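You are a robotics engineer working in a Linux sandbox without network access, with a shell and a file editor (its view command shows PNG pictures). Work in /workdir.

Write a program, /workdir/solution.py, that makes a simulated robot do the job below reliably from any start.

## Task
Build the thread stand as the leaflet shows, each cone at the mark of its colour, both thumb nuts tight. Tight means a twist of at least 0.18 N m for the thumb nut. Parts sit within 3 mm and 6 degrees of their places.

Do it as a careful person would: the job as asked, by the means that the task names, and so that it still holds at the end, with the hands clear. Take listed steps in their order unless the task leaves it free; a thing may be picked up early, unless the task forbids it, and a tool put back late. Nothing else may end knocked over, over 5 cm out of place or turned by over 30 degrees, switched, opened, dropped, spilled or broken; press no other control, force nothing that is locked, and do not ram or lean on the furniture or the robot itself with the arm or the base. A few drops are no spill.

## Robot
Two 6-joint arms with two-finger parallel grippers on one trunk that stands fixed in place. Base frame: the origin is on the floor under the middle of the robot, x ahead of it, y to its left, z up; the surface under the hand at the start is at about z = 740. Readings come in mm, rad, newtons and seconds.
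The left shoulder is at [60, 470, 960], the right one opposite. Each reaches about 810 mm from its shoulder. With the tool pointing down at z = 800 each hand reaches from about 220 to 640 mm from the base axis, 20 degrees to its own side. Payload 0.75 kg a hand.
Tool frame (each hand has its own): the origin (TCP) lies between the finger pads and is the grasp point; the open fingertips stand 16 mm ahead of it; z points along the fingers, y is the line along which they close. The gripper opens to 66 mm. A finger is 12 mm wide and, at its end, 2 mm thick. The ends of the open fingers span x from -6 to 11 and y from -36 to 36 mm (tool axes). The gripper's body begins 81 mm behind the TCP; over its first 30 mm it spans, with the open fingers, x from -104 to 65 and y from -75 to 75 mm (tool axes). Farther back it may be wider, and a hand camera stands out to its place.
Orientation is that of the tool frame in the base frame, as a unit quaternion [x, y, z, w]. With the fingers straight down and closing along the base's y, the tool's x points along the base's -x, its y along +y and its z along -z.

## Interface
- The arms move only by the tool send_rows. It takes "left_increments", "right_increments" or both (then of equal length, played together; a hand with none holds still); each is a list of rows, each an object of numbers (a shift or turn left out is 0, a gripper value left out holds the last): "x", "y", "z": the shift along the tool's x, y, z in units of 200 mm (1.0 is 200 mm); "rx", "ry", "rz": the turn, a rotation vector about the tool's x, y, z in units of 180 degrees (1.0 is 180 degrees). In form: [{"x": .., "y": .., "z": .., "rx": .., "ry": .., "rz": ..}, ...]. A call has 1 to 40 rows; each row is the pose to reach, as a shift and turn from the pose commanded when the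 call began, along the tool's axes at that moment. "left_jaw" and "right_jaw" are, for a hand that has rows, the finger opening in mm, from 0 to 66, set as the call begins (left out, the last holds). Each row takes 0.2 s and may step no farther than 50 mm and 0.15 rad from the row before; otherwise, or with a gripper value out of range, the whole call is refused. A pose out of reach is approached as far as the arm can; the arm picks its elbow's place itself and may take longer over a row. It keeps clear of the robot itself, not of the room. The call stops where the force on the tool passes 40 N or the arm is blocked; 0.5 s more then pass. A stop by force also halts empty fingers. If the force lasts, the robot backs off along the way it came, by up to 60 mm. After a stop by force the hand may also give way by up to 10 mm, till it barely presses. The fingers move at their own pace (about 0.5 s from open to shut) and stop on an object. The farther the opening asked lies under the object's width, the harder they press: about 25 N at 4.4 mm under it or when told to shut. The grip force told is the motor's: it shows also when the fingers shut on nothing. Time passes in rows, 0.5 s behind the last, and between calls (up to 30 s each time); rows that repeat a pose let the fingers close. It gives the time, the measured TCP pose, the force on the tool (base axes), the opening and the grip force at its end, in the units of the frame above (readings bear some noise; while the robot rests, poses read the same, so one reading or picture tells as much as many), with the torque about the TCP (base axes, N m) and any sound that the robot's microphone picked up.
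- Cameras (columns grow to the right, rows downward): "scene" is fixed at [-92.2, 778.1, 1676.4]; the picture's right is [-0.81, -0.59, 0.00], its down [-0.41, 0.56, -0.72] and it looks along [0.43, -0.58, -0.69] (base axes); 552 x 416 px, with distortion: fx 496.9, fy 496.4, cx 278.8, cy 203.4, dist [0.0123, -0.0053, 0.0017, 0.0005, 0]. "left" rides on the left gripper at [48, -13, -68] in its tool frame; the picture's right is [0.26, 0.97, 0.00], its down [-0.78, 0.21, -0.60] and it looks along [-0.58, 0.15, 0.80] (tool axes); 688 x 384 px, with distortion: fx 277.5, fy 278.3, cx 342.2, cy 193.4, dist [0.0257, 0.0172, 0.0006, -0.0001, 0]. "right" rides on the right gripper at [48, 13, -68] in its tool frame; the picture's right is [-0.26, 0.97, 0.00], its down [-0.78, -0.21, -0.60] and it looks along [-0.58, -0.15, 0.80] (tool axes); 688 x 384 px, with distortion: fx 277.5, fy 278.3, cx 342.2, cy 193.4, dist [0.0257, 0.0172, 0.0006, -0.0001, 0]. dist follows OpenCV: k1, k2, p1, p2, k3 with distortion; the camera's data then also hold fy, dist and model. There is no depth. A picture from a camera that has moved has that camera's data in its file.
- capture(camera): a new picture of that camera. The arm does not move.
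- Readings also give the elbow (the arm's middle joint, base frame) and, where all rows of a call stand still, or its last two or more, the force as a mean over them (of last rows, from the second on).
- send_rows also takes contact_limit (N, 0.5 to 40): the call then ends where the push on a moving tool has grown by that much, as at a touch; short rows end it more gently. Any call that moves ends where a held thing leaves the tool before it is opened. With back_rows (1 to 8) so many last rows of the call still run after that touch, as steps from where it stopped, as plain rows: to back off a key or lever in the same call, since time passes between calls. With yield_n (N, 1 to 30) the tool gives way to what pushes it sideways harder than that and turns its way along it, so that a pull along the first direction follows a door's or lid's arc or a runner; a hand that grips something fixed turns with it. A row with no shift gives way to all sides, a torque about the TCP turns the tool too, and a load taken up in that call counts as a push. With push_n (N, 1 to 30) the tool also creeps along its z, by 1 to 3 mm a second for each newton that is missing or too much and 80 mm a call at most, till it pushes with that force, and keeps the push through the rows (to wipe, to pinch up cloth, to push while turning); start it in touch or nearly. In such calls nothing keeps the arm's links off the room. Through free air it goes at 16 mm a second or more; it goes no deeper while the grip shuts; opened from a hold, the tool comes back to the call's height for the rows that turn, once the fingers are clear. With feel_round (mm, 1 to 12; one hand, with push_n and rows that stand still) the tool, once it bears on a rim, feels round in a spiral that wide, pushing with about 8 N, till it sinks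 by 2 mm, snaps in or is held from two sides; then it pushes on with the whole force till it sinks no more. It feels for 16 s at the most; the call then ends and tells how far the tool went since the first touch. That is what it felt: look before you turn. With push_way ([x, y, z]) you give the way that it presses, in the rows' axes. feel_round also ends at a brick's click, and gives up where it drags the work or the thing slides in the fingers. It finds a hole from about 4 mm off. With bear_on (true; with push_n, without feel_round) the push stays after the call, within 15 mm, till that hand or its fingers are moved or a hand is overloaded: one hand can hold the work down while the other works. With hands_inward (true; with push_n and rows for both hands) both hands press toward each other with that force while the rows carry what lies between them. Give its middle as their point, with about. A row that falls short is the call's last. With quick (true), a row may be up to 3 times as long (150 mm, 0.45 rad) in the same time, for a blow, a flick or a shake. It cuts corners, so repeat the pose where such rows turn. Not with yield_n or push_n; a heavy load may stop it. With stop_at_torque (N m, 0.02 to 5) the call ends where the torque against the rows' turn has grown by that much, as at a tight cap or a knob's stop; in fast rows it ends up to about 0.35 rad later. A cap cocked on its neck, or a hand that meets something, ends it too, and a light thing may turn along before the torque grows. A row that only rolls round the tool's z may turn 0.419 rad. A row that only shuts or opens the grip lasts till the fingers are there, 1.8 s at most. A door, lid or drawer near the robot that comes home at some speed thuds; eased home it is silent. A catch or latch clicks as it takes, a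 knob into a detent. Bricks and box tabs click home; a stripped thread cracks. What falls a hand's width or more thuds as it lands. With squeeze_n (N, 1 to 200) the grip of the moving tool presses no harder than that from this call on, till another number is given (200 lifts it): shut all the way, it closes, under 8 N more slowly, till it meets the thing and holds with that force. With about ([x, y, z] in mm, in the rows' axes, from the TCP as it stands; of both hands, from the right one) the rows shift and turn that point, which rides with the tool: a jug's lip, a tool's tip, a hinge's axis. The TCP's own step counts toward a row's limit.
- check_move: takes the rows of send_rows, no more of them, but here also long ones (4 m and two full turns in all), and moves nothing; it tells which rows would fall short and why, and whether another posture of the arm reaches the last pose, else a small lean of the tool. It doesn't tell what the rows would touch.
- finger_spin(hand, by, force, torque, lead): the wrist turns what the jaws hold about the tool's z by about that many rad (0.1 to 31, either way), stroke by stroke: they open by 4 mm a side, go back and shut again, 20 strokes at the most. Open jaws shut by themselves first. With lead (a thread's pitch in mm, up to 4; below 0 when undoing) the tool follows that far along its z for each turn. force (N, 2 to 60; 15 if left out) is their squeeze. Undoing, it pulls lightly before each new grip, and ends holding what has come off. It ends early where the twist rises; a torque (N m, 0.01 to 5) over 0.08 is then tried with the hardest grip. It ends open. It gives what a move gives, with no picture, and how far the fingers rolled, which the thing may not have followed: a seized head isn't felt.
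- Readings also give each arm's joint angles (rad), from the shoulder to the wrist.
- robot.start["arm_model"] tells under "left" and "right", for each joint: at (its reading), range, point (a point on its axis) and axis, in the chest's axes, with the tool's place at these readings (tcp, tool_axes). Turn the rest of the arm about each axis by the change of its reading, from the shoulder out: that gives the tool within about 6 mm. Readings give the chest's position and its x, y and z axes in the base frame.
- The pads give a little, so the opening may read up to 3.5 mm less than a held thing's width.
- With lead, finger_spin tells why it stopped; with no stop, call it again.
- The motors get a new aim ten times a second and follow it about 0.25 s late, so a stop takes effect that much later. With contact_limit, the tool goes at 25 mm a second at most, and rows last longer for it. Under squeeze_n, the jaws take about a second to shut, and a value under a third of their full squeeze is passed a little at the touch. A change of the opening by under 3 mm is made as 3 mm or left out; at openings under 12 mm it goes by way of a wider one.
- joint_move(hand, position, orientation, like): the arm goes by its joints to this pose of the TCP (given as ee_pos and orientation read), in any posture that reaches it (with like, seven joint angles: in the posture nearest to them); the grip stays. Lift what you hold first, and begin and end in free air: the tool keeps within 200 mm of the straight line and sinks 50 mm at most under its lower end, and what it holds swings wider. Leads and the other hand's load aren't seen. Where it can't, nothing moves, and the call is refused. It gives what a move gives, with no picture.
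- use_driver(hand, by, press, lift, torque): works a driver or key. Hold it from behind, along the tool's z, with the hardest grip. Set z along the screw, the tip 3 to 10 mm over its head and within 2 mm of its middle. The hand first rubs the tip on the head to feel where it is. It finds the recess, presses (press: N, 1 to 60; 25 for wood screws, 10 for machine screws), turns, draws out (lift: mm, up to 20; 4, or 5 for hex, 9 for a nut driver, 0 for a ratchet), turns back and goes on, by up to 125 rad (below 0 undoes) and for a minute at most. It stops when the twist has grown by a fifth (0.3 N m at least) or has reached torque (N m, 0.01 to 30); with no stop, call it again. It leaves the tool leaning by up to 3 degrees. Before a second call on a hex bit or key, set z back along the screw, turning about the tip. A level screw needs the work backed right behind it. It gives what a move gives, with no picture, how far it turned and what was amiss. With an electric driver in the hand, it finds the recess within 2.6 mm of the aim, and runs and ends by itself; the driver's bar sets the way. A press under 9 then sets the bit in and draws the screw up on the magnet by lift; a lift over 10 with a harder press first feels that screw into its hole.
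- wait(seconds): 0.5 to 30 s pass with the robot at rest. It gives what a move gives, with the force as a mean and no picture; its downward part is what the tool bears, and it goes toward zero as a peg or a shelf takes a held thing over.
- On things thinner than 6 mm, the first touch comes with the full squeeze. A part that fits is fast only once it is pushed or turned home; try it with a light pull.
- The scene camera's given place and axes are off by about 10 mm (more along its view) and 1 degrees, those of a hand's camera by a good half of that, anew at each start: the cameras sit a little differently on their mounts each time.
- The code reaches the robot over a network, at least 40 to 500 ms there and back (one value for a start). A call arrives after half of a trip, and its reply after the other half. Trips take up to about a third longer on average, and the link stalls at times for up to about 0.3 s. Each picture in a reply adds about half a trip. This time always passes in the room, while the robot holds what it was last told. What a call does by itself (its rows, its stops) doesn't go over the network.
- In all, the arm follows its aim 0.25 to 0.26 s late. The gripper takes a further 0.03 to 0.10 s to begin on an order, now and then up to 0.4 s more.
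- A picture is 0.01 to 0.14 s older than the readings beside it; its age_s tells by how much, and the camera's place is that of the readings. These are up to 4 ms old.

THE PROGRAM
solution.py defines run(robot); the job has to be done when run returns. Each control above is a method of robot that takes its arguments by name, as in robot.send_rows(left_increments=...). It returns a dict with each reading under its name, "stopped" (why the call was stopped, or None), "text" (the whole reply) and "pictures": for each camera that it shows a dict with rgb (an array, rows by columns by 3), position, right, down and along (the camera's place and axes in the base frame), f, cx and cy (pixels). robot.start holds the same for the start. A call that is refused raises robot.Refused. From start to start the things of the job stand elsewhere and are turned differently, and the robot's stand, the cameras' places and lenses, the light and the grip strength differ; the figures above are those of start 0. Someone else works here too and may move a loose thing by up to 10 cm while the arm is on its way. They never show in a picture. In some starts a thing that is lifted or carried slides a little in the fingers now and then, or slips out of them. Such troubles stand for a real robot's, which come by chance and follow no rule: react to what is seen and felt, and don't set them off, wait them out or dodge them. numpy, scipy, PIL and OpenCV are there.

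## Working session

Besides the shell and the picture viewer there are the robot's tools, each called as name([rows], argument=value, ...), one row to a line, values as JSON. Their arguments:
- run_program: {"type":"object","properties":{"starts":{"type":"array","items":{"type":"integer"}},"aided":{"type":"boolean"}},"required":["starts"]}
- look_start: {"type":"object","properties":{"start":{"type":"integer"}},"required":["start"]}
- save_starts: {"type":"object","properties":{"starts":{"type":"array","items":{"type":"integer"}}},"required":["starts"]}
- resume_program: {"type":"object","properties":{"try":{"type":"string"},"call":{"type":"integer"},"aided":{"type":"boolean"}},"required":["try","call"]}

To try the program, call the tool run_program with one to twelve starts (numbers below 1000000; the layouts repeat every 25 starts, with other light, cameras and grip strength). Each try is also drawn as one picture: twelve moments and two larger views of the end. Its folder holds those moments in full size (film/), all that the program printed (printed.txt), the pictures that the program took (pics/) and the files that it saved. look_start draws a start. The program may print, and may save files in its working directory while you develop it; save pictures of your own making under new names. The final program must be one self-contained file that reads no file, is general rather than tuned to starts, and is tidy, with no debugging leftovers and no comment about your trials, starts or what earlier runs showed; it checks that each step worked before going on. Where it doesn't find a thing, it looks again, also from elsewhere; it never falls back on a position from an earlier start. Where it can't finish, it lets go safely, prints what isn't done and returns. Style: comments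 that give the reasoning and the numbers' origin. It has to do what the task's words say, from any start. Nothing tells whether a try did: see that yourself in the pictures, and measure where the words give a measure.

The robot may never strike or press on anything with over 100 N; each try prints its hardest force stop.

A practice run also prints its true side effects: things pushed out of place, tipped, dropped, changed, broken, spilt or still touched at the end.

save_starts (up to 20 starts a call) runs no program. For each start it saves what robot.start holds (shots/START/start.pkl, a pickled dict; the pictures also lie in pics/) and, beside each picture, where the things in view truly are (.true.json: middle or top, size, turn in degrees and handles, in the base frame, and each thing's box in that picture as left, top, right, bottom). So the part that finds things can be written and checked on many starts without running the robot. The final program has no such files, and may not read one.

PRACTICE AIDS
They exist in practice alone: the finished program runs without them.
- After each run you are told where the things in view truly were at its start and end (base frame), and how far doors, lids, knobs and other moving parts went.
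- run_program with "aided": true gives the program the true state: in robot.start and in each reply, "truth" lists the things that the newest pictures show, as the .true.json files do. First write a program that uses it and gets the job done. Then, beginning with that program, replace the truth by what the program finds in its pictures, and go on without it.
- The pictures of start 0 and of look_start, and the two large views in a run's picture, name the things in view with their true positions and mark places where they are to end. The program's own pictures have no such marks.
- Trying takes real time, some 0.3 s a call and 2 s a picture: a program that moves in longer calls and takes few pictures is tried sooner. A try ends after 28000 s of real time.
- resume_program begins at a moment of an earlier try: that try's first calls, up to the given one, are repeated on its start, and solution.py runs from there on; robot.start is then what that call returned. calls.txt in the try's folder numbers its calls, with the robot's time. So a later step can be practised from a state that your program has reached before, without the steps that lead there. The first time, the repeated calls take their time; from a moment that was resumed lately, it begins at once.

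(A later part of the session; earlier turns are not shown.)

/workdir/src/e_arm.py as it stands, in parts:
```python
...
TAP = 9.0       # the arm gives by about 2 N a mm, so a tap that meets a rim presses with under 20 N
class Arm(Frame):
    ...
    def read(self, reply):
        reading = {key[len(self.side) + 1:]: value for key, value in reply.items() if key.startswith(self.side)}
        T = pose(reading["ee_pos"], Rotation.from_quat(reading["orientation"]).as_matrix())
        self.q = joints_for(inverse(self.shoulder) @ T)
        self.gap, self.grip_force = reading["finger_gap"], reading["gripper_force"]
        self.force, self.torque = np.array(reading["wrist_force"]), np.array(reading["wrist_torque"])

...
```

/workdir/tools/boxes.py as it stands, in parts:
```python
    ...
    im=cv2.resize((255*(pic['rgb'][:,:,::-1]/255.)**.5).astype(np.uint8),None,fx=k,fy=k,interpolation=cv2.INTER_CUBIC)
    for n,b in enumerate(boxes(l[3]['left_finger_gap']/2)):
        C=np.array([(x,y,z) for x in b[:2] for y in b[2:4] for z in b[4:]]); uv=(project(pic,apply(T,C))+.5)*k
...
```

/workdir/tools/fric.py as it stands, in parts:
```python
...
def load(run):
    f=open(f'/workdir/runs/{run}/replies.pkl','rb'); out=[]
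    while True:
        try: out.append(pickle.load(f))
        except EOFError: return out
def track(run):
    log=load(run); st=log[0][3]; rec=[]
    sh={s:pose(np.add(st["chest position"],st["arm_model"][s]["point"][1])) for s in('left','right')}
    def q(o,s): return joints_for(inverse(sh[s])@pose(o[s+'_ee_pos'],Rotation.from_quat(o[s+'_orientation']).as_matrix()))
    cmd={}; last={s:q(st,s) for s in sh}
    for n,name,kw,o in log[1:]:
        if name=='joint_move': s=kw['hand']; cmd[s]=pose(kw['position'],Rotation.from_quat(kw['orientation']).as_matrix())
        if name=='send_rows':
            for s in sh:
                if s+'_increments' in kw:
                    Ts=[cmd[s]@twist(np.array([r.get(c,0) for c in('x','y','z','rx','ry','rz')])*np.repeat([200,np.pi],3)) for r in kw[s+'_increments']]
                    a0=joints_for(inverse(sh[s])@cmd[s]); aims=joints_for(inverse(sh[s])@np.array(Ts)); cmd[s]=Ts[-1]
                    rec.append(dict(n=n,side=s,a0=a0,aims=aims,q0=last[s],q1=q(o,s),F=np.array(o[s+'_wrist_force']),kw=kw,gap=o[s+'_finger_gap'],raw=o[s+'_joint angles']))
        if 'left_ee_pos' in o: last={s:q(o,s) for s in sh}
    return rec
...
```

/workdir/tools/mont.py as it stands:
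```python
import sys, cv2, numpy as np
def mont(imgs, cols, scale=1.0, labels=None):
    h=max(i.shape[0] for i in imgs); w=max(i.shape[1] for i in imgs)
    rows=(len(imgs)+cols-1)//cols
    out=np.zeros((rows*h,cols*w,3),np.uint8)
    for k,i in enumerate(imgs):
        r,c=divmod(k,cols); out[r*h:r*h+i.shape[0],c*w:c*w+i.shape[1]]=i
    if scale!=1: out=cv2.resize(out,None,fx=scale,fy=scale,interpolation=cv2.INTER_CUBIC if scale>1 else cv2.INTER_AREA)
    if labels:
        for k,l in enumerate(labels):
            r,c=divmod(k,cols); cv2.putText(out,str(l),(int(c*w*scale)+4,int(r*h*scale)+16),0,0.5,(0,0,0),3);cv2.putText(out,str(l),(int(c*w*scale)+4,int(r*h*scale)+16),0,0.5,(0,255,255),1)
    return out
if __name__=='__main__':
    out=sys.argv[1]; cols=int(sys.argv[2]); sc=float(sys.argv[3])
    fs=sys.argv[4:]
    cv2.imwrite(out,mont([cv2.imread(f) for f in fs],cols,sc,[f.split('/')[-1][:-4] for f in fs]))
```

View /workdir/runs/017_start7/film.png

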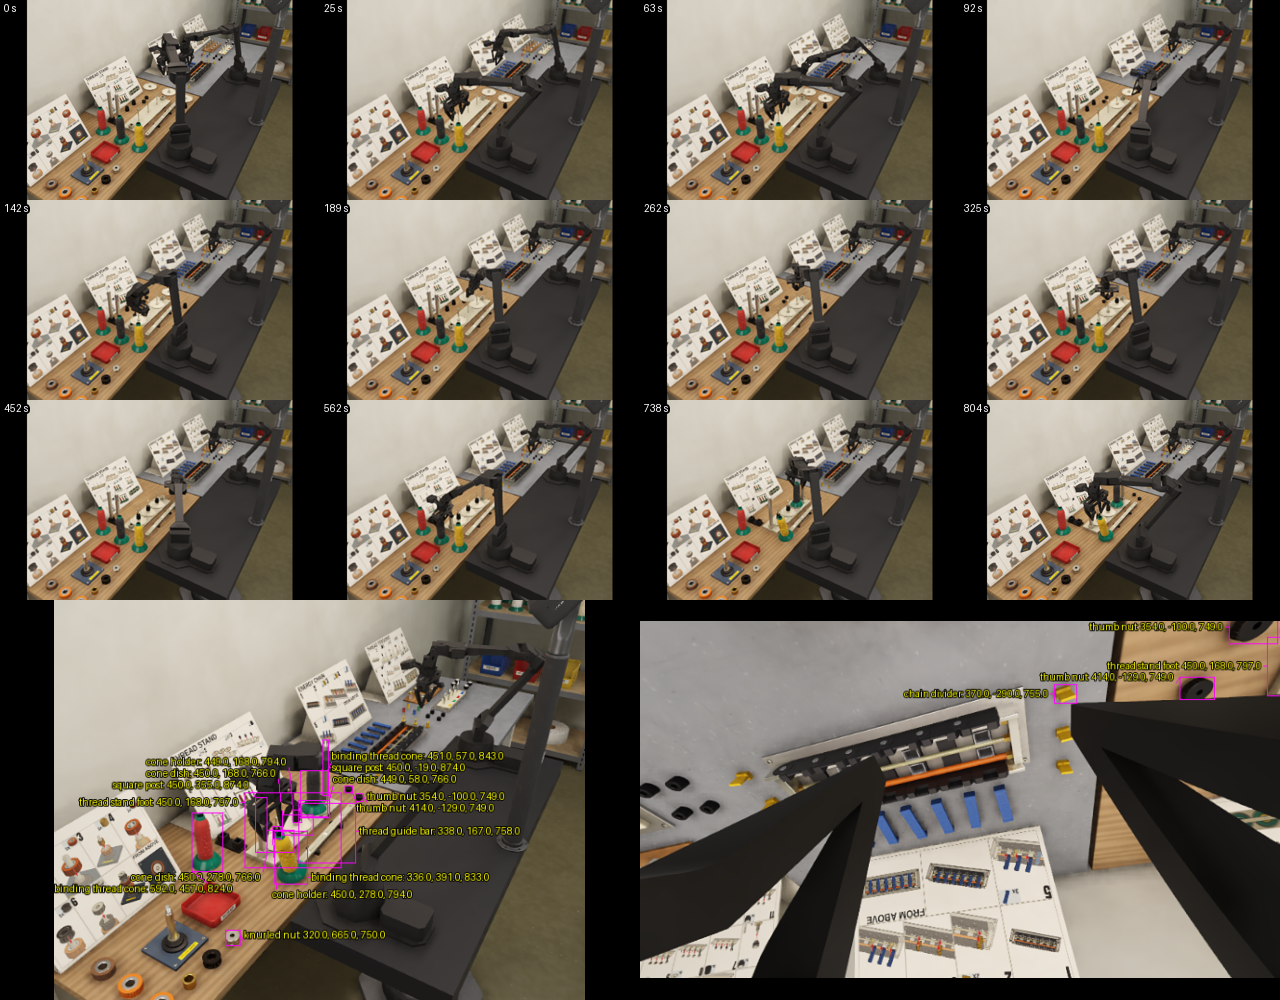

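```bash
cd /workdir; cat > tools/reps.py <<'E'
import pickle,sys,numpy as np
def replies(run):
    reps={}; f=open(f'/workdir/runs/{run}/replies.pkl','rb')
    while True:
        try: n,name,kw,o=pickle.load(f)
        except EOFError: return reps
        reps[n]=(name,kw,o)
E
python - <<'E'
exec(open('/workdir/tools/reps.py').read())
for run,n in (('017_start9',496),('017_start5',170),('017_start7',389)):
    r=replies(run); print(run)
    for k in range(n-3,n+3):
        name,kw,o=r[k]; print(k,name,o.get('time_s'),o.get('left_ee_pos'),o.get('left_finger_gap'),[l for l in o['text'].split('\n') if 'sound' in l or 'thud' in l], len(kw.get('left_increments',[])))
    print([[round(v*200,1) for v in list(x.values())[:3]] for x in r[n][1]['left_increments'][:9]])
    print(r[n][2]['text'][:900])
    for k in range(n,n+40):
        if r[k][0]=='capture':
            t=[x for x in r[k][2].get('truth',[]) if ('cone' in x['name'] and 'dish' not in x['name'])]
            print(k,[(x['name'][-6:],x['centre']) for x in t])
E
```

```text
017_start9
493 send_rows 769.7 [306.6, 452.9, 870.0] 46.9 [] 2
494 send_rows 771.6 [307.2, 451.6, 894.0] 46.9 [] 6
495 capture None None None [] 0
496 send_rows 774.0 [343.4, 435.6, 966.1] 0.0 [] 35
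497 joint_move 774.8 [343.6, 435.1, 966.4] 0.0 [] 0
498 send_rows 776.2 [343.6, 434.7, 966.4] 66.0 [] 2
[[-7.4, -1.1, -4.0], [-19.7, -3.1, -13.9], [-32.7, -5.4, -25.6], [-45.0, -7.7, -38.1], [-57.3, -10.1, -52.2], [-61.9, -11.1, -58.0], [-61.9, -11.1, -58.0], [-66.1, -15.5, -58.1], [-76.1, -22.9, -67.0]]
time_s: 774.0
left_ee_pos: [343.4, 435.6, 966.1]
left_orientation: [0.02, 0.985, 0.02, 0.168]
left_wrist_force: [-0.5, 0.5, -1.3]
left_wrist_torque: [-0.06, -0.09, -0.04]
left_finger_gap: 0.0
left_gripper_force: 25.8
left_joint angles: [0.185, -0.393, 0.0, 2.323, -0.12, 0.888, 0.204]
left_elbow: [1.0, 481.2, 1260.0]
right_ee_pos: [249.6, -393.5, 1041.5]
right_orientation: [0.015, 0.998, 0.025, 0.056]
right_wrist_force: [1.2, 0.9, 0.4]
right_wrist_torque: [0.0, -0.06, 0.0]
right_finger_gap: 66.0
right_gripper_force: 0.1
right_joint angles: [0.38, -0.599, 0.0, 2.175, 0.003, 1.443, 0.41]
right_elbow: [-50.9, -514.0, 1241.1]
left joints allow a turn about the tool's z of: [3.142, -2.793]
chest position: [-0.0, 0.2, 959.9]
chest axes: [[1.0, 0.0, 0.0], [0.0, 1.0, 0.0], [0.0, 0.0, 1.0]]
stopped in row 6 (left hand): the held thing left the tool; the commanded pose is now the measured one
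500 [('holder', [429.0, 72.0, 794.0]), ('d cone', [619.0, 352.0, 824.0]), ('holder', [426.0, 182.0, 794.0]), ('d cone', [316.0, 429.0, 824.0]), ('holder', [432.0, -38.0, 794.0]), ('d cone', [432.0, -39.0, 843.0])]
502 [('holder', [429.0, 72.0, 794.0]), ('d cone', [619.0, 352.0, 824.0]), ('holder', [426.0, 182.0, 794.0]), ('d cone', [316.0, 429.0, 824.0]), ('holder', [432.0, -38.0, 794.0]), ('d cone', [432.0, -39.0, 843.0])]
504 [('holder', [429.0, 72.0, 794.0]), ('d cone', [619.0, 352.0, 824.0]), ('holder', [426.0, 182.0, 794.0]), ('d cone', [316.0, 429.0, 824.0]), ('holder', [432.0, -38.0, 794.0]), ('d cone', [432.0, -39.0, 843.0])]
506 [('holder', [429.0, 72.0, 794.0]), ('d cone', [619.0, 352.0, 824.0]), ('holder', [426.0, 182.0, 794.0]), ('d cone', [316.0, 429.0, 824.0]), ('holder', [432.0, -38.0, 794.0]), ('d cone', [432.0, -39.0, 843.0])]
508 [('holder', [429.0, 72.0, 794.0]), ('d cone', [619.0, 352.0, 824.0]), ('holder', [426.0, 182.0, 794.0]), ('d cone', [316.0, 429.0, 824.0]), ('holder', [432.0, -38.0, 794.0]), ('d cone', [432.0, -39.0, 843.0])]
516 [('holder', [429.0, 72.0, 794.0]), ('d cone', [619.0, 352.0, 824.0]), ('holder', [426.0, 182.0, 794.0]), ('d cone', [314.0, 429.0, 847.0]), ('holder', [432.0, -38.0, 794.0]), ('d cone', [432.0, -39.0, 843.0])]
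518 [('holder', [429.0, 72.0, 794.0]), ('d cone', [619.0, 352.0, 824.0]), ('holder', [426.0, 182.0, 794.0]), ('d cone', [431.0, 74.0, 958.0]), ('holder', [432.0, -38.0, 794.0]), ('d cone', [432.0, -39.0, 843.0])]
521 [('holder', [429.0, 72.0, 794.0]), ('d cone', [619.0, 352.0, 824.0]), ('holder', [426.0, 182.0, 794.0]), ('d cone', [428.0, 71.0, 925.0]), ('holder', [432.0, -38.0, 794.0]), ('d cone', [432.0, -39.0, 843.0])]
527 [('holder', [429.0, 72.0, 794.0]), ('d cone', [619.0, 352.0, 824.0]), ('holder', [426.0, 182.0, 794.0]), ('d cone', [430.0, 72.0, 843.0]), ('holder', [432.0, -38.0, 794.0]), ('d cone', [432.0, -39.0, 843.0])]
529 [('holder', [429.0, 72.0, 794.0]), ('d cone', [619.0, 352.0, 824.0]), ('holder', [426.0, 182.0, 794.0]), ('d cone', [431.0, 72.0, 843.0]), ('holder', [432.0, -38.0, 794.0]), ('d cone', [432.0, -39.0, 843.0])]
531 [('holder', [430.0, 72.0, 794.0]), ('d cone', [619.0, 352.0, 824.0]), ('holder', [426.0, 182.0, 794.0]), ('d cone', [431.0, 70.0, 843.0]), ('holder', [432.0, -38.0, 794.0]), ('d cone', [432.0, -39.0, 843.0])]
533 [('holder', [429.0, 72.0, 794.0]), ('d cone', [619.0, 352.0, 824.0]), ('holder', [426.0, 182.0, 794.0]), ('d cone', [428.0, 72.0, 958.0]), ('holder', [432.0, -38.0, 794.0]), ('d cone', [432.0, -39.0, 843.0])]
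535 [('holder', [429.0, 72.0, 794.0]), ('d cone', [619.0, 352.0, 824.0]), ('holder', [426.0, 182.0, 794.0]), ('d cone', [429.0, 72.0, 955.0]), ('holder', [432.0, -38.0, 794.0]), ('d cone', [432.0, -39.0, 843.0])]
017_start5
167 send_rows 324.7 [548.8, 112.3, 762.1] 27.9 [] 2
168 send_rows 326.5 [547.9, 113.4, 785.4] 27.9 [] 5
169 capture None None None [] 0
170 send_rows 328.8 [531.0, 88.8, 872.8] 0.0 [] 13
171 joint_move 329.8 [530.9, 88.7, 873.3] 0.0 [] 0
172 send_rows 331.1 [531.0, 88.6, 873.5] 45.8 [] 2
[[-7.9, -6.7, -12.4], [-17.1, -13.8, -31.0], [-25.5, -21.3, -50.2], [-33.0, -28.9, -69.9], [-38.6, -35.4, -86.5], [-39.1, -36.0, -88.0], [-39.1, -36.0, -88.0], [-37.8, -52.7, -91.5], [-34.7, -79.8, -97.6]]
time_s: 328.8
left_ee_pos: [531.0, 88.8, 872.8]
left_orientation: [0.332, 0.916, -0.075, 0.21]
left_wrist_force: [0.2, 0.3, -1.8]
left_wrist_torque: [-0.05, -0.12, 0.0]
left_finger_gap: 0.0
left_gripper_force: 24.8
left_joint angles: [0.679, 0.689, 0.0, 1.225, 0.007, 0.778, -0.021]
left_elbow: [243.9, 320.8, 1153.9]
right_ee_pos: [247.7, -401.1, 1038.8]
right_orientation: [0.011, 1.0, 0.008, 0.025]
right_wrist_force: [0.5, 0.3, -0.4]
right_wrist_torque: [0.03, -0.02, -0.01]
right_finger_gap: 44.4
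right_gripper_force: 0.1
right_joint angles: [0.356, -0.565, 0.0, 2.159, -0.003, 1.496, 0.377]
right_elbow: [-43.8, -509.0, 1245.0]
left joints allow a turn about the tool's z of: [2.967, -2.967]
chest position: [0.1, -0.1, 960.1]
chest axes: [[1.0, 0.0, 0.0], [0.0, 1.0, 0.0], [0.0, 0.0, 1.0]]
stopped in row 5 (left hand): the held thing left the tool; the commanded pose is now the measured one
176 [('holder', [574.0, 250.0, 757.0]), ('d cone', [687.0, 415.0, 824.0]), ('holder', [514.0, 223.0, 753.0]), ('d cone', [307.0, 387.0, 824.0]), ('holder', [607.0, 134.0, 757.0]), ('d cone', [447.0, 416.0, 824.0])]
180 [('holder', [574.0, 250.0, 757.0]), ('d cone', [687.0, 415.0, 824.0]), ('holder', [514.0, 223.0, 753.0]), ('d cone', [307.0, 387.0, 824.0]), ('holder', [607.0, 134.0, 757.0]), ('d cone', [447.0, 416.0, 824.0])]
182 [('holder', [574.0, 250.0, 757.0]), ('d cone', [687.0, 415.0, 824.0]), ('holder', [514.0, 223.0, 753.0]), ('d cone', [307.0, 387.0, 824.0]), ('holder', [607.0, 134.0, 757.0]), ('d cone', [447.0, 416.0, 824.0])]
185 [('holder', [574.0, 250.0, 757.0]), ('d cone', [687.0, 415.0, 824.0]), ('holder', [514.0, 223.0, 753.0]), ('d cone', [307.0, 387.0, 824.0]), ('holder', [607.0, 134.0, 757.0]), ('d cone', [447.0, 416.0, 824.0])]
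189 [('holder', [574.0, 250.0, 757.0]), ('d cone', [687.0, 415.0, 824.0]), ('holder', [514.0, 223.0, 753.0]), ('d cone', [307.0, 387.0, 824.0]), ('holder', [607.0, 134.0, 757.0]), ('d cone', [447.0, 416.0, 824.0])]
191 [('holder', [574.0, 250.0, 757.0]), ('d cone', [687.0, 415.0, 824.0]), ('holder', [514.0, 223.0, 753.0]), ('d cone', [307.0, 387.0, 824.0]), ('holder', [607.0, 134.0, 757.0]), ('d cone', [447.0, 416.0, 824.0])]
193 [('holder', [574.0, 250.0, 757.0]), ('d cone', [687.0, 415.0, 824.0]), ('holder', [514.0, 223.0, 753.0]), ('d cone', [307.0, 387.0, 824.0]), ('holder', [607.0, 134.0, 757.0]), ('d cone', [447.0, 416.0, 824.0])]
198 [('holder', [574.0, 250.0, 757.0]), ('d cone', [687.0, 415.0, 824.0]), ('holder', [514.0, 223.0, 753.0]), ('d cone', [307.0, 387.0, 824.0]), ('holder', [607.0, 134.0, 781.0]), ('d cone', [447.0, 416.0, 824.0])]
200 [('holder', [574.0, 250.0, 757.0]), ('d cone', [687.0, 415.0, 824.0]), ('holder', [514.0, 223.0, 753.0]), ('d cone', [307.0, 387.0, 824.0]), ('holder', [444.0, 114.0, 894.0]), ('d cone', [447.0, 416.0, 824.0])]
204 [('holder', [574.0, 250.0, 757.0]), ('d cone', [687.0, 415.0, 824.0]), ('holder', [514.0, 223.0, 753.0]), ('d cone', [307.0, 387.0, 824.0]), ('holder', [444.0, 115.0, 861.0]), ('d cone', [447.0, 416.0, 824.0])]
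209 [('holder', [574.0, 250.0, 757.0]), ('d cone', [687.0, 415.0, 824.0]), ('holder', [514.0, 223.0, 753.0]), ('d cone', [307.0, 387.0, 824.0]), ('holder', [444.0, 114.0, 794.0]), ('d cone', [447.0, 416.0, 824.0])]
017_start7
386 send_rows 613.3 [319.4, 460.7, 871.2] 43.7 [] 2
387 send_rows 615.0 [317.4, 461.4, 895.4] 43.7 [] 5
388 capture None None None [] 0
389 send_rows 617.8 [329.1, 351.9, 1000.9] 0.0 [] 24
390 joint_move 618.6 [329.0, 351.7, 1001.1] 0.0 [] 0
391 send_rows 620.1 [329.3, 352.1, 1001.1] 66.0 [] 2
[[-1.8, -7.1, -3.7], [-9.0, -18.3, -11.2], [-16.8, -32.4, -21.4], [-24.7, -49.9, -34.7], [-31.3, -69.0, -50.4], [-36.5, -91.9, -71.1], [-38.7, -114.0, -93.5], [-38.6, -127.1, -108.2], [-38.3, -132.1, -114.2]]
time_s: 617.8
left_ee_pos: [329.1, 351.9, 1000.9]
left_orientation: [0.184, 0.966, -0.051, 0.172]
left_wrist_force: [-0.8, -0.3, -3.0]
left_wrist_torque: [-0.01, -0.08, -0.01]
left_finger_gap: 0.0
left_gripper_force: 25.6
left_joint angles: [0.393, -0.421, 0.0, 2.227, 0.037, 0.976, 0.0]
left_elbow: [-3.0, 496.0, 1258.2]
right_ee_pos: [255.2, -401.7, 1041.5]
right_orientation: [-0.016, 0.998, 0.011, 0.061]
right_wrist_force: [0.2, 0.3, 0.5]
right_wrist_torque: [-0.02, 0.01, 0.0]
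right_finger_gap: 65.5
right_gripper_force: 0.1
right_joint angles: [0.356, -0.59, 0.0, 2.169, -0.021, 1.442, 0.325]
right_elbow: [-50.0, -511.1, 1241.9]
left joints allow a turn about the tool's z of: [2.967, -2.967]
chest position: [-0.2, 0.1, 959.9]
chest axes: [[1.0, 0.0, 0.0], [0.0, 1.0, 0.0], [0.0, 0.0, 1.0]]
stopped in row 8 (left hand): the held thing left the tool; the commanded pose is now the measured o
393 [('holder', [450.0, 58.0, 794.0]), ('d cone', [592.0, 457.0, 824.0]), ('holder', [449.0, 168.0, 794.0]), ('d cone', [336.0, 391.0, 833.0]), ('holder', [450.0, 278.0, 794.0]), ('d cone', [451.0, 57.0, 843.0])]
396 [('holder', [450.0, 58.0, 794.0]), ('d cone', [592.0, 457.0, 824.0]), ('holder', [449.0, 168.0, 794.0]), ('d cone', [336.0, 391.0, 833.0]), ('holder', [450.0, 278.0, 794.0]), ('d cone', [451.0, 57.0, 843.0])]
399 [('holder', [450.0, 58.0, 794.0]), ('d cone', [592.0, 457.0, 824.0]), ('holder', [449.0, 168.0, 794.0]), ('d cone', [336.0, 391.0, 833.0]), ('holder', [450.0, 278.0, 794.0]), ('d cone', [451.0, 57.0, 843.0])]
402 [('holder', [450.0, 58.0, 794.0]), ('d cone', [592.0, 457.0, 824.0]), ('holder', [449.0, 168.0, 794.0]), ('d cone', [336.0, 391.0, 833.0]), ('holder', [450.0, 278.0, 794.0]), ('d cone', [451.0, 57.0, 843.0])]
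405 [('holder', [450.0, 58.0, 794.0]), ('d cone', [592.0, 457.0, 824.0]), ('holder', [449.0, 168.0, 794.0]), ('d cone', [336.0, 391.0, 833.0]), ('holder', [450.0, 278.0, 794.0]), ('d cone', [451.0, 57.0, 843.0])]
407 [('holder', [450.0, 58.0, 794.0]), ('d cone', [592.0, 457.0, 824.0]), ('holder', [449.0, 168.0, 794.0]), ('d cone', [336.0, 391.0, 833.0]), ('holder', [450.0, 278.0, 794.0]), ('d cone', [451.0, 57.0, 843.0])]
409 [('holder', [450.0, 58.0, 794.0]), ('d cone', [592.0, 457.0, 824.0]), ('holder', [449.0, 168.0, 794.0]), ('d cone', [336.0, 391.0, 833.0]), ('holder', [450.0, 278.0, 794.0]), ('d cone', [451.0, 57.0, 843.0])]
411 [('holder', [450.0, 58.0, 794.0]), ('d cone', [592.0, 457.0, 824.0]), ('holder', [449.0, 168.0, 794.0]), ('d cone', [336.0, 391.0, 833.0]), ('holder', [450.0, 278.0, 794.0]), ('d cone', [451.0, 57.0, 843.0])]
413 [('holder', [450.0, 58.0, 794.0]), ('d cone', [592.0, 457.0, 824.0]), ('holder', [449.0, 168.0, 794.0]), ('d cone', [336.0, 391.0, 833.0]), ('holder', [450.0, 278.0, 794.0]), ('d cone', [451.0, 57.0, 843.0])]
415 [('holder', [450.0, 58.0, 794.0]), ('d cone', [592.0, 457.0, 824.0]), ('holder', [449.0, 168.0, 794.0]), ('d cone', [336.0, 391.0, 833.0]), ('holder', [450.0, 278.0, 794.0]), ('d cone', [451.0, 57.0, 843.0])]
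417 [('holder', [450.0, 58.0, 794.0]), ('d cone', [592.0, 457.0, 824.0]), ('holder', [449.0, 168.0, 794.0]), ('d cone', [336.0, 391.0, 833.0]), ('holder', [450.0, 278.0, 794.0]), ('d cone', [451.0, 57.0, 843.0])]
419 [('holder', [450.0, 58.0, 794.0]), ('d cone', [592.0, 457.0, 824.0]), ('holder', [449.0, 168.0, 794.0]), ('d cone', [336.0, 391.0, 833.0]), ('holder', [450.0, 278.0, 794.0]), ('d cone', [451.0, 57.0, 843.0])]
421 [('holder', [450.0, 58.0, 794.0]), ('d cone', [592.0, 457.0, 824.0]), ('holder', [449.0, 168.0, 794.0]), ('d cone', [336.0, 391.0, 833.0]), ('holder', [450.0, 278.0, 794.0]), ('d cone', [451.0, 57.0, 843.0])]
423 [('holder', [450.0, 58.0, 794.0]), ('d cone', [592.0, 457.0, 824.0]), ('holder', [449.0, 168.0, 794.0]), ('d cone', [336.0, 391.0, 833.0]), ('holder', [450.0, 278.0, 794.0]), ('d cone', [451.0, 57.0, 843.0])]
425 [('holder', [450.0, 58.0, 794.0]), ('d cone', [592.0, 457.0, 824.0]), ('holder', [449.0, 168.0, 794.0]), ('d cone', [336.0, 391.0, 833.0]), ('holder', [450.0, 278.0, 794.0]), ('d cone', [451.0, 57.0, 843.0])]
428 [('holder', [450.0, 58.0, 794.0]), ('d cone', [592.0, 457.0, 824.0]), ('holder', [449.0, 168.0, 794.0]), ('d cone', [336.0, 391.0, 833.0]), ('holder', [450.0, 278.0, 794.0]), ('d cone', [451.0, 57.0, 843.0])]
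```

```bash
cd /workdir; for s in 1 2 6 9; do echo "=== $s"; grep -E "SEATED|FAILED|stroke|TIGHTEN" runs/017_start$s/log.txt | cut -c1-110; done; cat runs/017_start*/log.txt | grep -c "TAP "; cat runs/017_start*/log.txt | grep -c "trim"
```

```text
=== 1
#55 t93 SEATED the right dish True off [-0.08  0.32 -0.35] tilt 0.1
#87 t155 SEATED the middle dish True off [-0.17  0.25 -0.8 ] tilt 0.3
#143 t267 SEATED the left dish True off [-0.11 -0.23 -0.62] tilt 0.0
#170 t315 SEATED the right holder True off [-0.3   0.29 -0.13] tilt 0.4
#198 t366 SEATED the middle holder True off [-0.28  0.27 -0.31] tilt 0.2
#230 t413 SEATED the left holder True off [-0.37  0.22 -0.09] tilt 0.3
#277 t513 SEATED the right post True off [ 0.06 -0.08 -0.29] tilt 0.0
#308 t562 SEATED the left post True off [-0.1   0.34 -1.18] tilt 0.1
#336 t616 SEATED the right cone True off [0.46 0.91 0.45] tilt 0.4
#364 t663 SEATED the middle cone True off [-0.73  0.2   0.34] tilt 0.2
#393 t708 SEATED the left cone True off [ 0.78 -0.45  0.48] tilt 0.2
   FAILED [ 0.29  0.29 -1.04  0.89]
#441 t775 SEATED the guide bar True off [-0.94 -0.84  1.4 ] tilt 0.0
#465 t812 TIGHTEN
   stroke 41 lean 0.0
#620 t1079 SEATED the left thumb nut True off [ 0.15 -0.76  0.13] tilt 0.1
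   FAILED [-0.07 -0.52  1.79 -0.26]
   FAILED [0.45 0.31 3.29 1.31]
   FAILED [-0.61 -1.17 -0.53 -1.92]
   FAILED [-0.22  0.65  0.37  2.2 ]
#681 t1158 TIGHTEN
   stroke 21 lean 15.0
#887 t1496 SEATED the right thumb nut True off [-0.7  -0.07  0.21] tilt 0.3
=== 2
   FAILED [-1.89 -2.5  -0.83 -1.72]
   FAILED [-0.43  0.29 -0.44  1.75]
#72 t114 SEATED the right dish True off [ 0.26  0.23 -0.45] tilt 0.1
#101 t175 SEATED the middle dish True off [ 0.23 -0.32 -0.64] tilt 0.2
#159 t279 SEATED the left dish True off [ 0.33 -0.14 -0.63] tilt 0.3
#192 t325 SEATED the right holder True off [-0.27  0.19  0.15] tilt 0.1
   FAILED [ 0.15 -0.05  0.26 -0.91]
#239 t386 SEATED the middle holder True off [-0.21  0.33 -0.24] tilt 0.3
   FAILED [ 0.16 -0.14  0.13  0.2 ]
#276 t438 SEATED the left holder True off [-0.3  -0.01  0.27] tilt 0.2
   FAILED [-0.53  0.28  1.56 -4.69]
#335 t537 SEATED the right post True off [ 0.03 -0.38 -0.26] tilt 0.2
#364 t586 SEATED the left post True off [ 0.15  0.08 -0.99] tilt 0.1
#396 t648 SEATED the right cone True off [-0.45  0.92  0.4 ] tilt 0.2
#424 t695 SEATED the middle cone True off [-0.02 -0.47  0.84] tilt 0.2
#452 t737 SEATED the left cone True off [ 0.29 -0.6   0.81] tilt 0.2
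#486 t788 SEATED the guide bar True off [ 0.98 -0.86  0.82] tilt 0.1
#510 t826 TIGHTEN
   stroke 19 lean 15.0
#735 t1184 SEATED the right thumb nut True off [-0.29 -0.02  0.06] tilt 0.9
#779 t1264 TIGHTEN
   stroke 41 lean 0.0
#935 t1530 SEATED the left thumb nut True off [-0.25 -0.37  0.48] tilt 0.3
=== 6
#51 t92 SEATED the middle dish True off [ 0.23  0.12 -0.58] tilt 0.2
#87 t148 SEATED the right dish True off [ 0.17 -0.25 -0.78] tilt 0.1
#139 t235 SEATED the left dish True off [-0.13  0.07 -0.68] tilt 0.1
   FAILED [ 0.27 -0.08  0.83 -0.01]
   FAILED [-0.66  0.31  1.33  0.1 ]
#185 t298 SEATED the right holder True off [-0.01 -0.27  0.07] tilt 0.6
   FAILED [ 0.43  0.33 -0.36  1.21]
   FAILED [-0.11 -0.78  0.32 -0.92]
   FAILED [-0.92  0.29  0.91  1.66]
   FAILED [ 0.82 -0.1   0.88  0.87]
#248 t377 SEATED the middle holder True off [ 0.01  0.33 -0.01] tilt 0.5
   FAILED [ 0.18 -0.04 -0.32 -0.35]
#282 t421 SEATED the left holder True off [0.05 0.57 0.07] tilt 0.6
#334 t510 SEATED the right post True off [-0.03 -0.35 -0.37] tilt 0.2
#360 t553 SEATED the left post True off [-0.33  0.29 -0.99] tilt 0.2
#388 t600 SEATED the right cone True off [ 0.96 -0.59  0.98] tilt 0.3
#418 t647 SEATED the middle cone True off [0.69 0.21 1.07] tilt 0.3
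#446 t691 SEATED the left cone True off [-0.27  0.24  0.44] tilt 0.3
#487 t746 SEATED the guide bar True off [-0.84  0.49  0.71] tilt 0.0
#510 t778 TIGHTEN
   stroke 41 lean 0.0
#659 t1025 SEATED the left thumb nut True off [ 0.3  -0.67  0.04] tilt 0.3
#687 t1063 TIGHTEN
   stroke 29 lean 15.0
#870 t1342 SEATED the right thumb nut True off [-0.24 -0.91  0.61] tilt 0.3
=== 9
   FAILED [-0.49  0.04 -0.93 -1.26]
   FAILED [-0.05 -0.27 -0.67 -0.42]
#80 t125 SEATED the middle dish True off [-0.03 -0.09 -0.86] tilt 0.3
   FAILED [-0.62 -0.55 -0.65 -1.05]
#127 t196 SEATED the right dish True off [ 0.16 -0.07 -0.89] tilt 0.2
#181 t283 SEATED the left dish True off [-0.11  0.28 -0.48] tilt 0.0
#211 t334 SEATED the right holder True off [ 0.22  0.02 -0.01] tilt 0.6
#242 t382 SEATED the middle holder True off [-0.4   0.25  0.35] tilt 0.1
#293 t467 SEATED the left holder True off [-0.27  0.13  0.31] tilt 0.4
   FAILED [ 0.45  0.02  2.64 -1.27]
#423 t656 SEATED the right post True off [ 0.22 -0.04 -0.37] tilt 0.1
#453 t701 SEATED the left post True off [ 0.06  0.17 -1.05] tilt 0.1
#482 t752 SEATED the right cone True off [ 0.06 -0.78  0.86] tilt 0.1
97
252
```

```bash
cd /workdir; grep -n -B16 -m1 "SETBACK the thumb nut does not" runs/017_start9/log.txt | cut -c1-200;  grep -n -B22 -m1 "SETBACK the cone does not" runs/017_start9/log.txt | cut -c1-200; grep -B8 -A3 "SETBACK the colours" runs/017_start2/log.txt | cut -c1-200
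```

```text
342-   #302 t492 r glide z23.4 miss [1.87 0.72 0.13] rot [ 0.1  -0.23  0.32] F [-1.5 -1.4  1.4] g45.8 lag [-2 13  5  2  8 -2] 
343-   #303 t494 r glide z23.4 miss [-0.61  0.02 -0.8 ] rot [-0.22 -0.17 -0.16] F [ 7.3  4.9 -2.2] g45.8 lag [-3 53 10  2 -3 -2] 
344-   #304 t495 r jaw (0,) -> 26.4 f33.3 F [ 7.3  4.1 -0.4]
345-   #305 t497 r glide z25.0 miss [-0.09 -0.26  1.57] rot [ 0.19 -0.08 -0.03] F [-2.  -1.3 -2.2] g26.4 lag [ 0 52 22 -3 -6  5] 
346-  #306 t497 r look cpu 0.1: thumb*[68/18][-0.1  0.1  3.3][ 2.5 -5.6  0. ]
347-== checkpoint 306
348-#306 t497 PUT a free spot at [270. -69. 740.]
349-  #307 t503 r travel [271. -67. 781.] miss [ 1.42 -3.2  -0.58] cpu 0.1 dur 6.3
350-  #308 t503 r look cpu 0.1: foot[69/16] thumb*[64/17]
351-   #309 t505 r glide z4.0 miss [-2.3   0.01  0.56] rot [ 0.21  0.21 -0.51] F [-0.8 -4.6  3.1] g26.4 lag [ 0 -1 17 -9  6  6] 
352-   #310 t506 r glide z-1.5 miss [-1.85  0.86  5.98] rot [-0.03 -0.06 -0.25] F [-6.5 -9.9 15.4] g26.4 lag [  5 -13  17  -3  13   4] 
353-  #311 t506 r look cpu 0.1: foot[85/14] thumb*[65/17]
354-   #312 t508 r glide z-4.0 miss [-0.95  1.7   8.39] rot [ 0.06 -0.21 -0.28] F [ -6.1 -11.3  18.4] g26.4 lag [  5 -17  15  -6  17   6] 
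355-  #313 t508 r look cpu 0.1: foot[74/15] thumb*[65/17]
356-   #314 t510 r glide z-7.0 miss [-0.39  3.14 11.38] rot [-0.11 -0.48 -0.45] F [-5.6 -7.7 22.2] g26.4 lag [  4 -23   0  -1  20  -2] 
357-  #315 t510 r look cpu 0.1: foot[77/15] thumb*[65/17]
358:#315 t510 SETBACK the thumb nut does not go down
599-   #512 t801 l glide z129.9 miss [ 0.72 -0.66  2.  ] rot [-0.11 -0.37  0.12] F [ 0.1  0.4 -3.1] g66.0 lag [ -5  18  12  14   4 -16] 
600-   #513 t802 l glide z129.9 miss [ 0.84 -0.78  0.51] rot [-0.03 -0.5   0.1 ] F [0.  0.  1.7] g66.0 lag [ -7  -7   2  11   1 -13] 
601-   #514 t804 l jaw (0,) -> 43.6 f33.2 F [-0.7  0.3  9.5]
602-   #515 t806 l glide z25.0 miss [-2.02 -0.39 -1.8 ] rot [ 0.21 -0.04 -0.27] F [ 0.1 -1.3 -3.8] g43.6 lag [-2 22 19 -7 -5  6] 
603-  #516 t806 l look cpu 0.2: foot[82/15] cone*[67/12][-0.8 -0.   0.4][-0.2  0.   0. ]
604-== checkpoint 516
605-#516 t806 PUT the middle cone at [424.  71. 759.]
606-  #517 t812 l travel [ 425.   68. 1006.] miss [ 1.95  2.03 -2.06] cpu 0.3 dur 6.9
607-  #518 t812 l look cpu 0.1: cone*[59/11][0.  0.1 0.2][-0.  -0.1 -0. ]
608-   #519 t814 l glide z123.7 miss [-0.03 -0.83  0.34] rot [-0.09  0.15 -0.  ] F [ 4.3 -3.4  0.7] g43.6 lag [  3  54 -13   5  16  -6] 
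609-   #520 t816 TAP beside [-0.13 -0.73] ended [ -2.1   -0.35 -12.16] F [-0.9  1.2  0.6]
610-  #521 t816 l look cpu 0.1: foot[98/7] cone*[60/11][-0.1  0.1  0.2][-0. -0. -0.]
611-   #522 t818 l glide z82.6 miss [-0.03 -1.09 -0.13] rot [-0.11 -0.08  0.18] F [ 0.9 -1.5  0.5] g43.6 lag [-3 14 -8  4  9 -3] 
612-   #523 t819 l glide z62.7 miss [ 0.05 -0.22 -3.46] rot [-0.13  0.03  0.09] F [ 1.1  0.2 -0.2] g43.6 lag [-2 10 -2  4  2 -3] 
613-   #524 t821 l glide z42.8 miss [-0.48  1.12 -2.28] rot [-0.18  0.04  0.02] F [0.7 0.2 1.2] g43.6 lag [-1  5  3  5  3 -4] 
614-   #525 t822 l glide z22.9 miss [-0.69  2.08 -2.21] rot [-0.25  0.05 -0.04] F [ 0.4 -0.9  0.2] g43.6 lag [-1  2  7  6  1 -6] 
615-   #526 t823 l glide z17.4 miss [1.37 0.16 2.61] rot [-0.38 -0.41 -0.13] F [-2.4  4.1  2.6] g43.6 lag [-1 -2 19  8  4 -9] 
616-  #527 t823 l look cpu 0.2: foot[95/10] cone*[60/12][ 3.3 -0.9  1.4][-0.2 -1.4 -0. ]
617-   #528 t825 l glide z14.9 miss [ 4.83 -1.22  7.07] rot [-0.55 -0.99  0.4 ] F [-2.9  4.6  4.3] g43.6 lag [ 1 -7 14  7 -7  1] 
618-  #529 t825 l look cpu 0.2: foot[97/10] cone*[71/9][-1.3  1.5  2.9][ 0.8  0.4 -0. ]
619-   #530 t827 l glide z11.9 miss [ 5.63 -3.16 12.98] rot [-0.57 -1.41  0.23] F [-1.8  3.8 18.7] g43.6 lag [  0 -15 -11   7  10  -3] 
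620-  #531 t827 l look cpu 0.2: foot[96/10] cone*[48/10][-0.4  0.6  0.1][ 0.2  0.2 -0. ]
621:#531 t827 SETBACK the cone does not go down
== checkpoint 361
  #362 t585 l travel [ 431.  607. 1014.] miss [-1.04 -0.18  0.78] cpu 0.2 dur 7.7
   #363 t586 l jaw (66.0,) -> 66.0 f0.0 F [-2.7 -3.2 -0.1]
  #364 t586 l look cpu 0.3: foot[96/24]
#364 t586 SEATED the left post True off [ 0.15  0.08 -0.99] tilt 0.1
== checkpoint 364
  #365 t594 l travel [324. 280. 861.] miss [-0.39  0.11 -1.32] cpu 0.2 dur 7.5
  #366 t594 l look cpu 0.2: foot[67/58][ 0.2 -0.  -0. ][-0.  -0.   0.1]
#366 t594 SETBACK the colours of cones and marks are not all seen
== checkpoint 366
  #367 t597 l travel [296. 268. 806.] miss [-0.07  0.   -1.54] cpu 0.1 dur 2.7
  #368 t597 l look cpu 0.2: foot[74/32]
```

```bash
cd /workdir/runs/017_start9/ov; python /workdir/tools/mont.py /workdir/v/m.png 2 1 0495.jpg 0516.jpg 0527.jpg 0529.jpg 0306.jpg 0311.jpg
```

```text
(no output)
```

View /workdir/v/m.png

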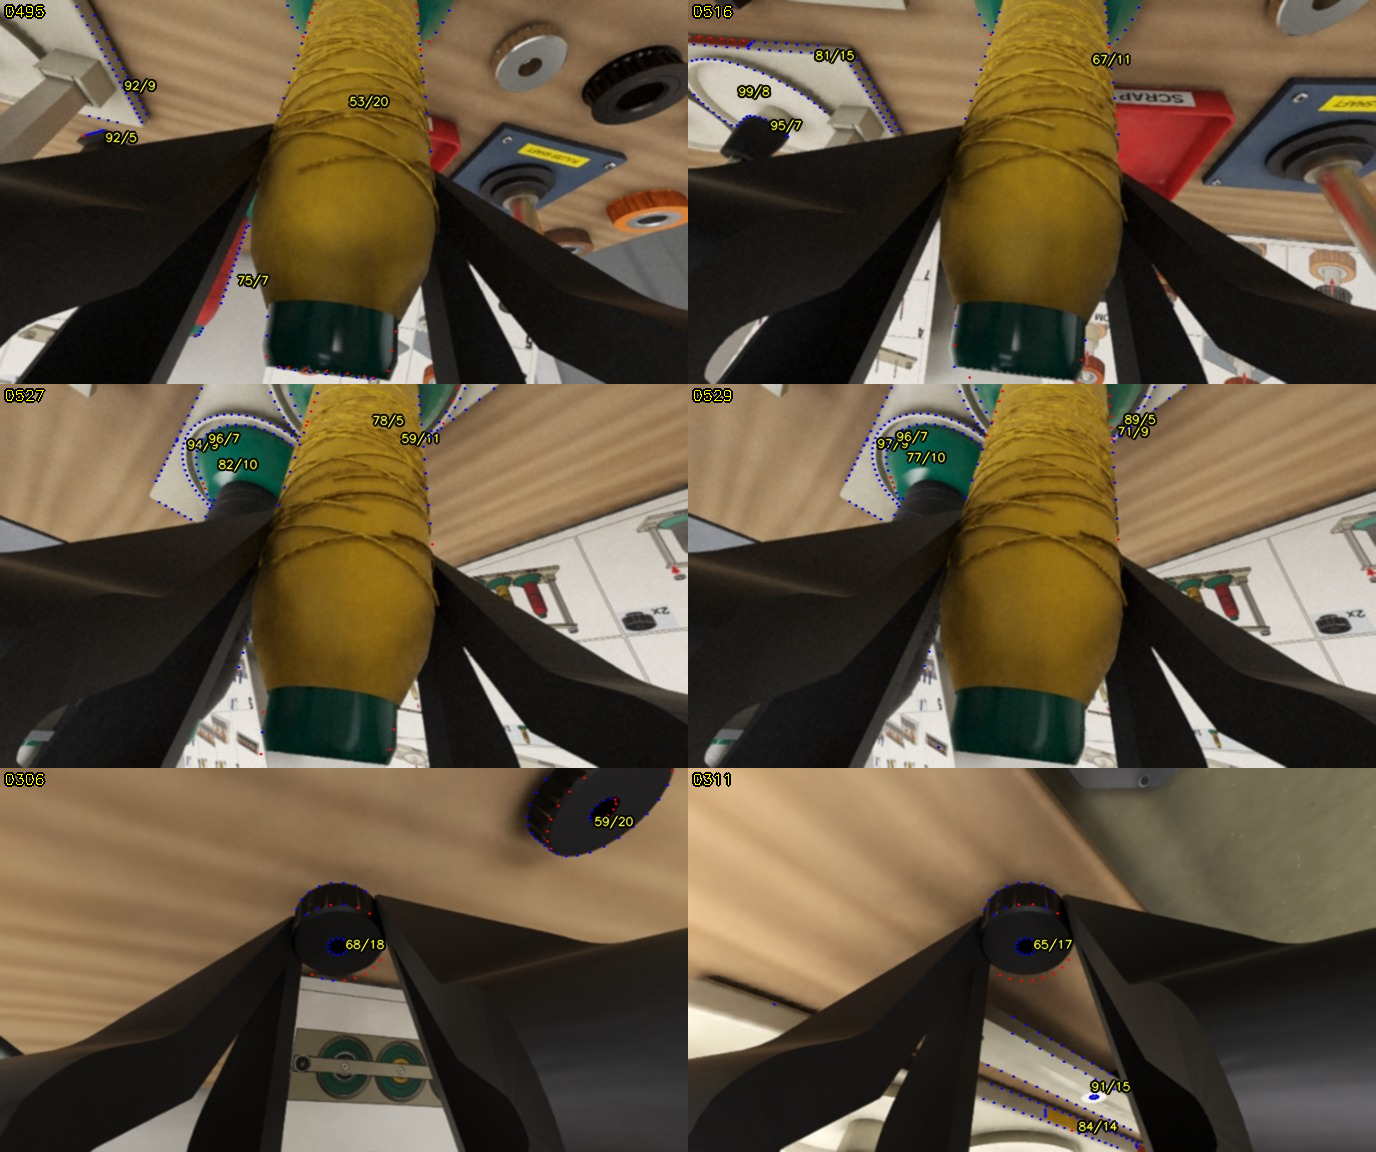

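```bash
cd /workdir; python - <<'E'
exec(open('/workdir/tools/reps.py').read())
r=replies('017_start5'); print([x for x in r[180][2]['truth'] if 'holder' in x['name']][:2])
r=replies('017_start7'); print([x for x in r[399][2]['truth'] if 'binding' in x['name']][:2])
E
cd runs; python /workdir/tools/mont.py /workdir/v/m.png 2 1 017_start5/ov/0180.jpg 017_start5/ov/0182.jpg 017_start7/ov/0399.jpg 017_start7/ov/0396.jpg
```

```text
[{'name': 'cone holder', 'centre': [574.0, 250.0, 757.0], 'size': [30.0, 30.0, 34.0], 'yaw': -87.0, 'tilt': 0, 'foot_top_z': [740.0, 774.0]}, {'name': 'cone holder', 'centre': [514.0, 223.0, 753.0], 'size': [30.0, 30.0, 34.0], 'yaw': -29.0, 'tilt': 98, 'foot_top_z': [735.0, 772.0]}]
[{'name': 'binding thread cone', 'centre': [592.0, 457.0, 824.0], 'size': [94.0, 94.0, 168.0], 'yaw': -107.0, 'tilt': 0, 'foot_top_z': [740.0, 908.0]}, {'name': 'binding thread cone', 'centre': [336.0, 391.0, 833.0], 'size': [94.0, 94.0, 168.0], 'yaw': 62.0, 'tilt': 16, 'foot_top_z': [735.0, 930.0]}]
```

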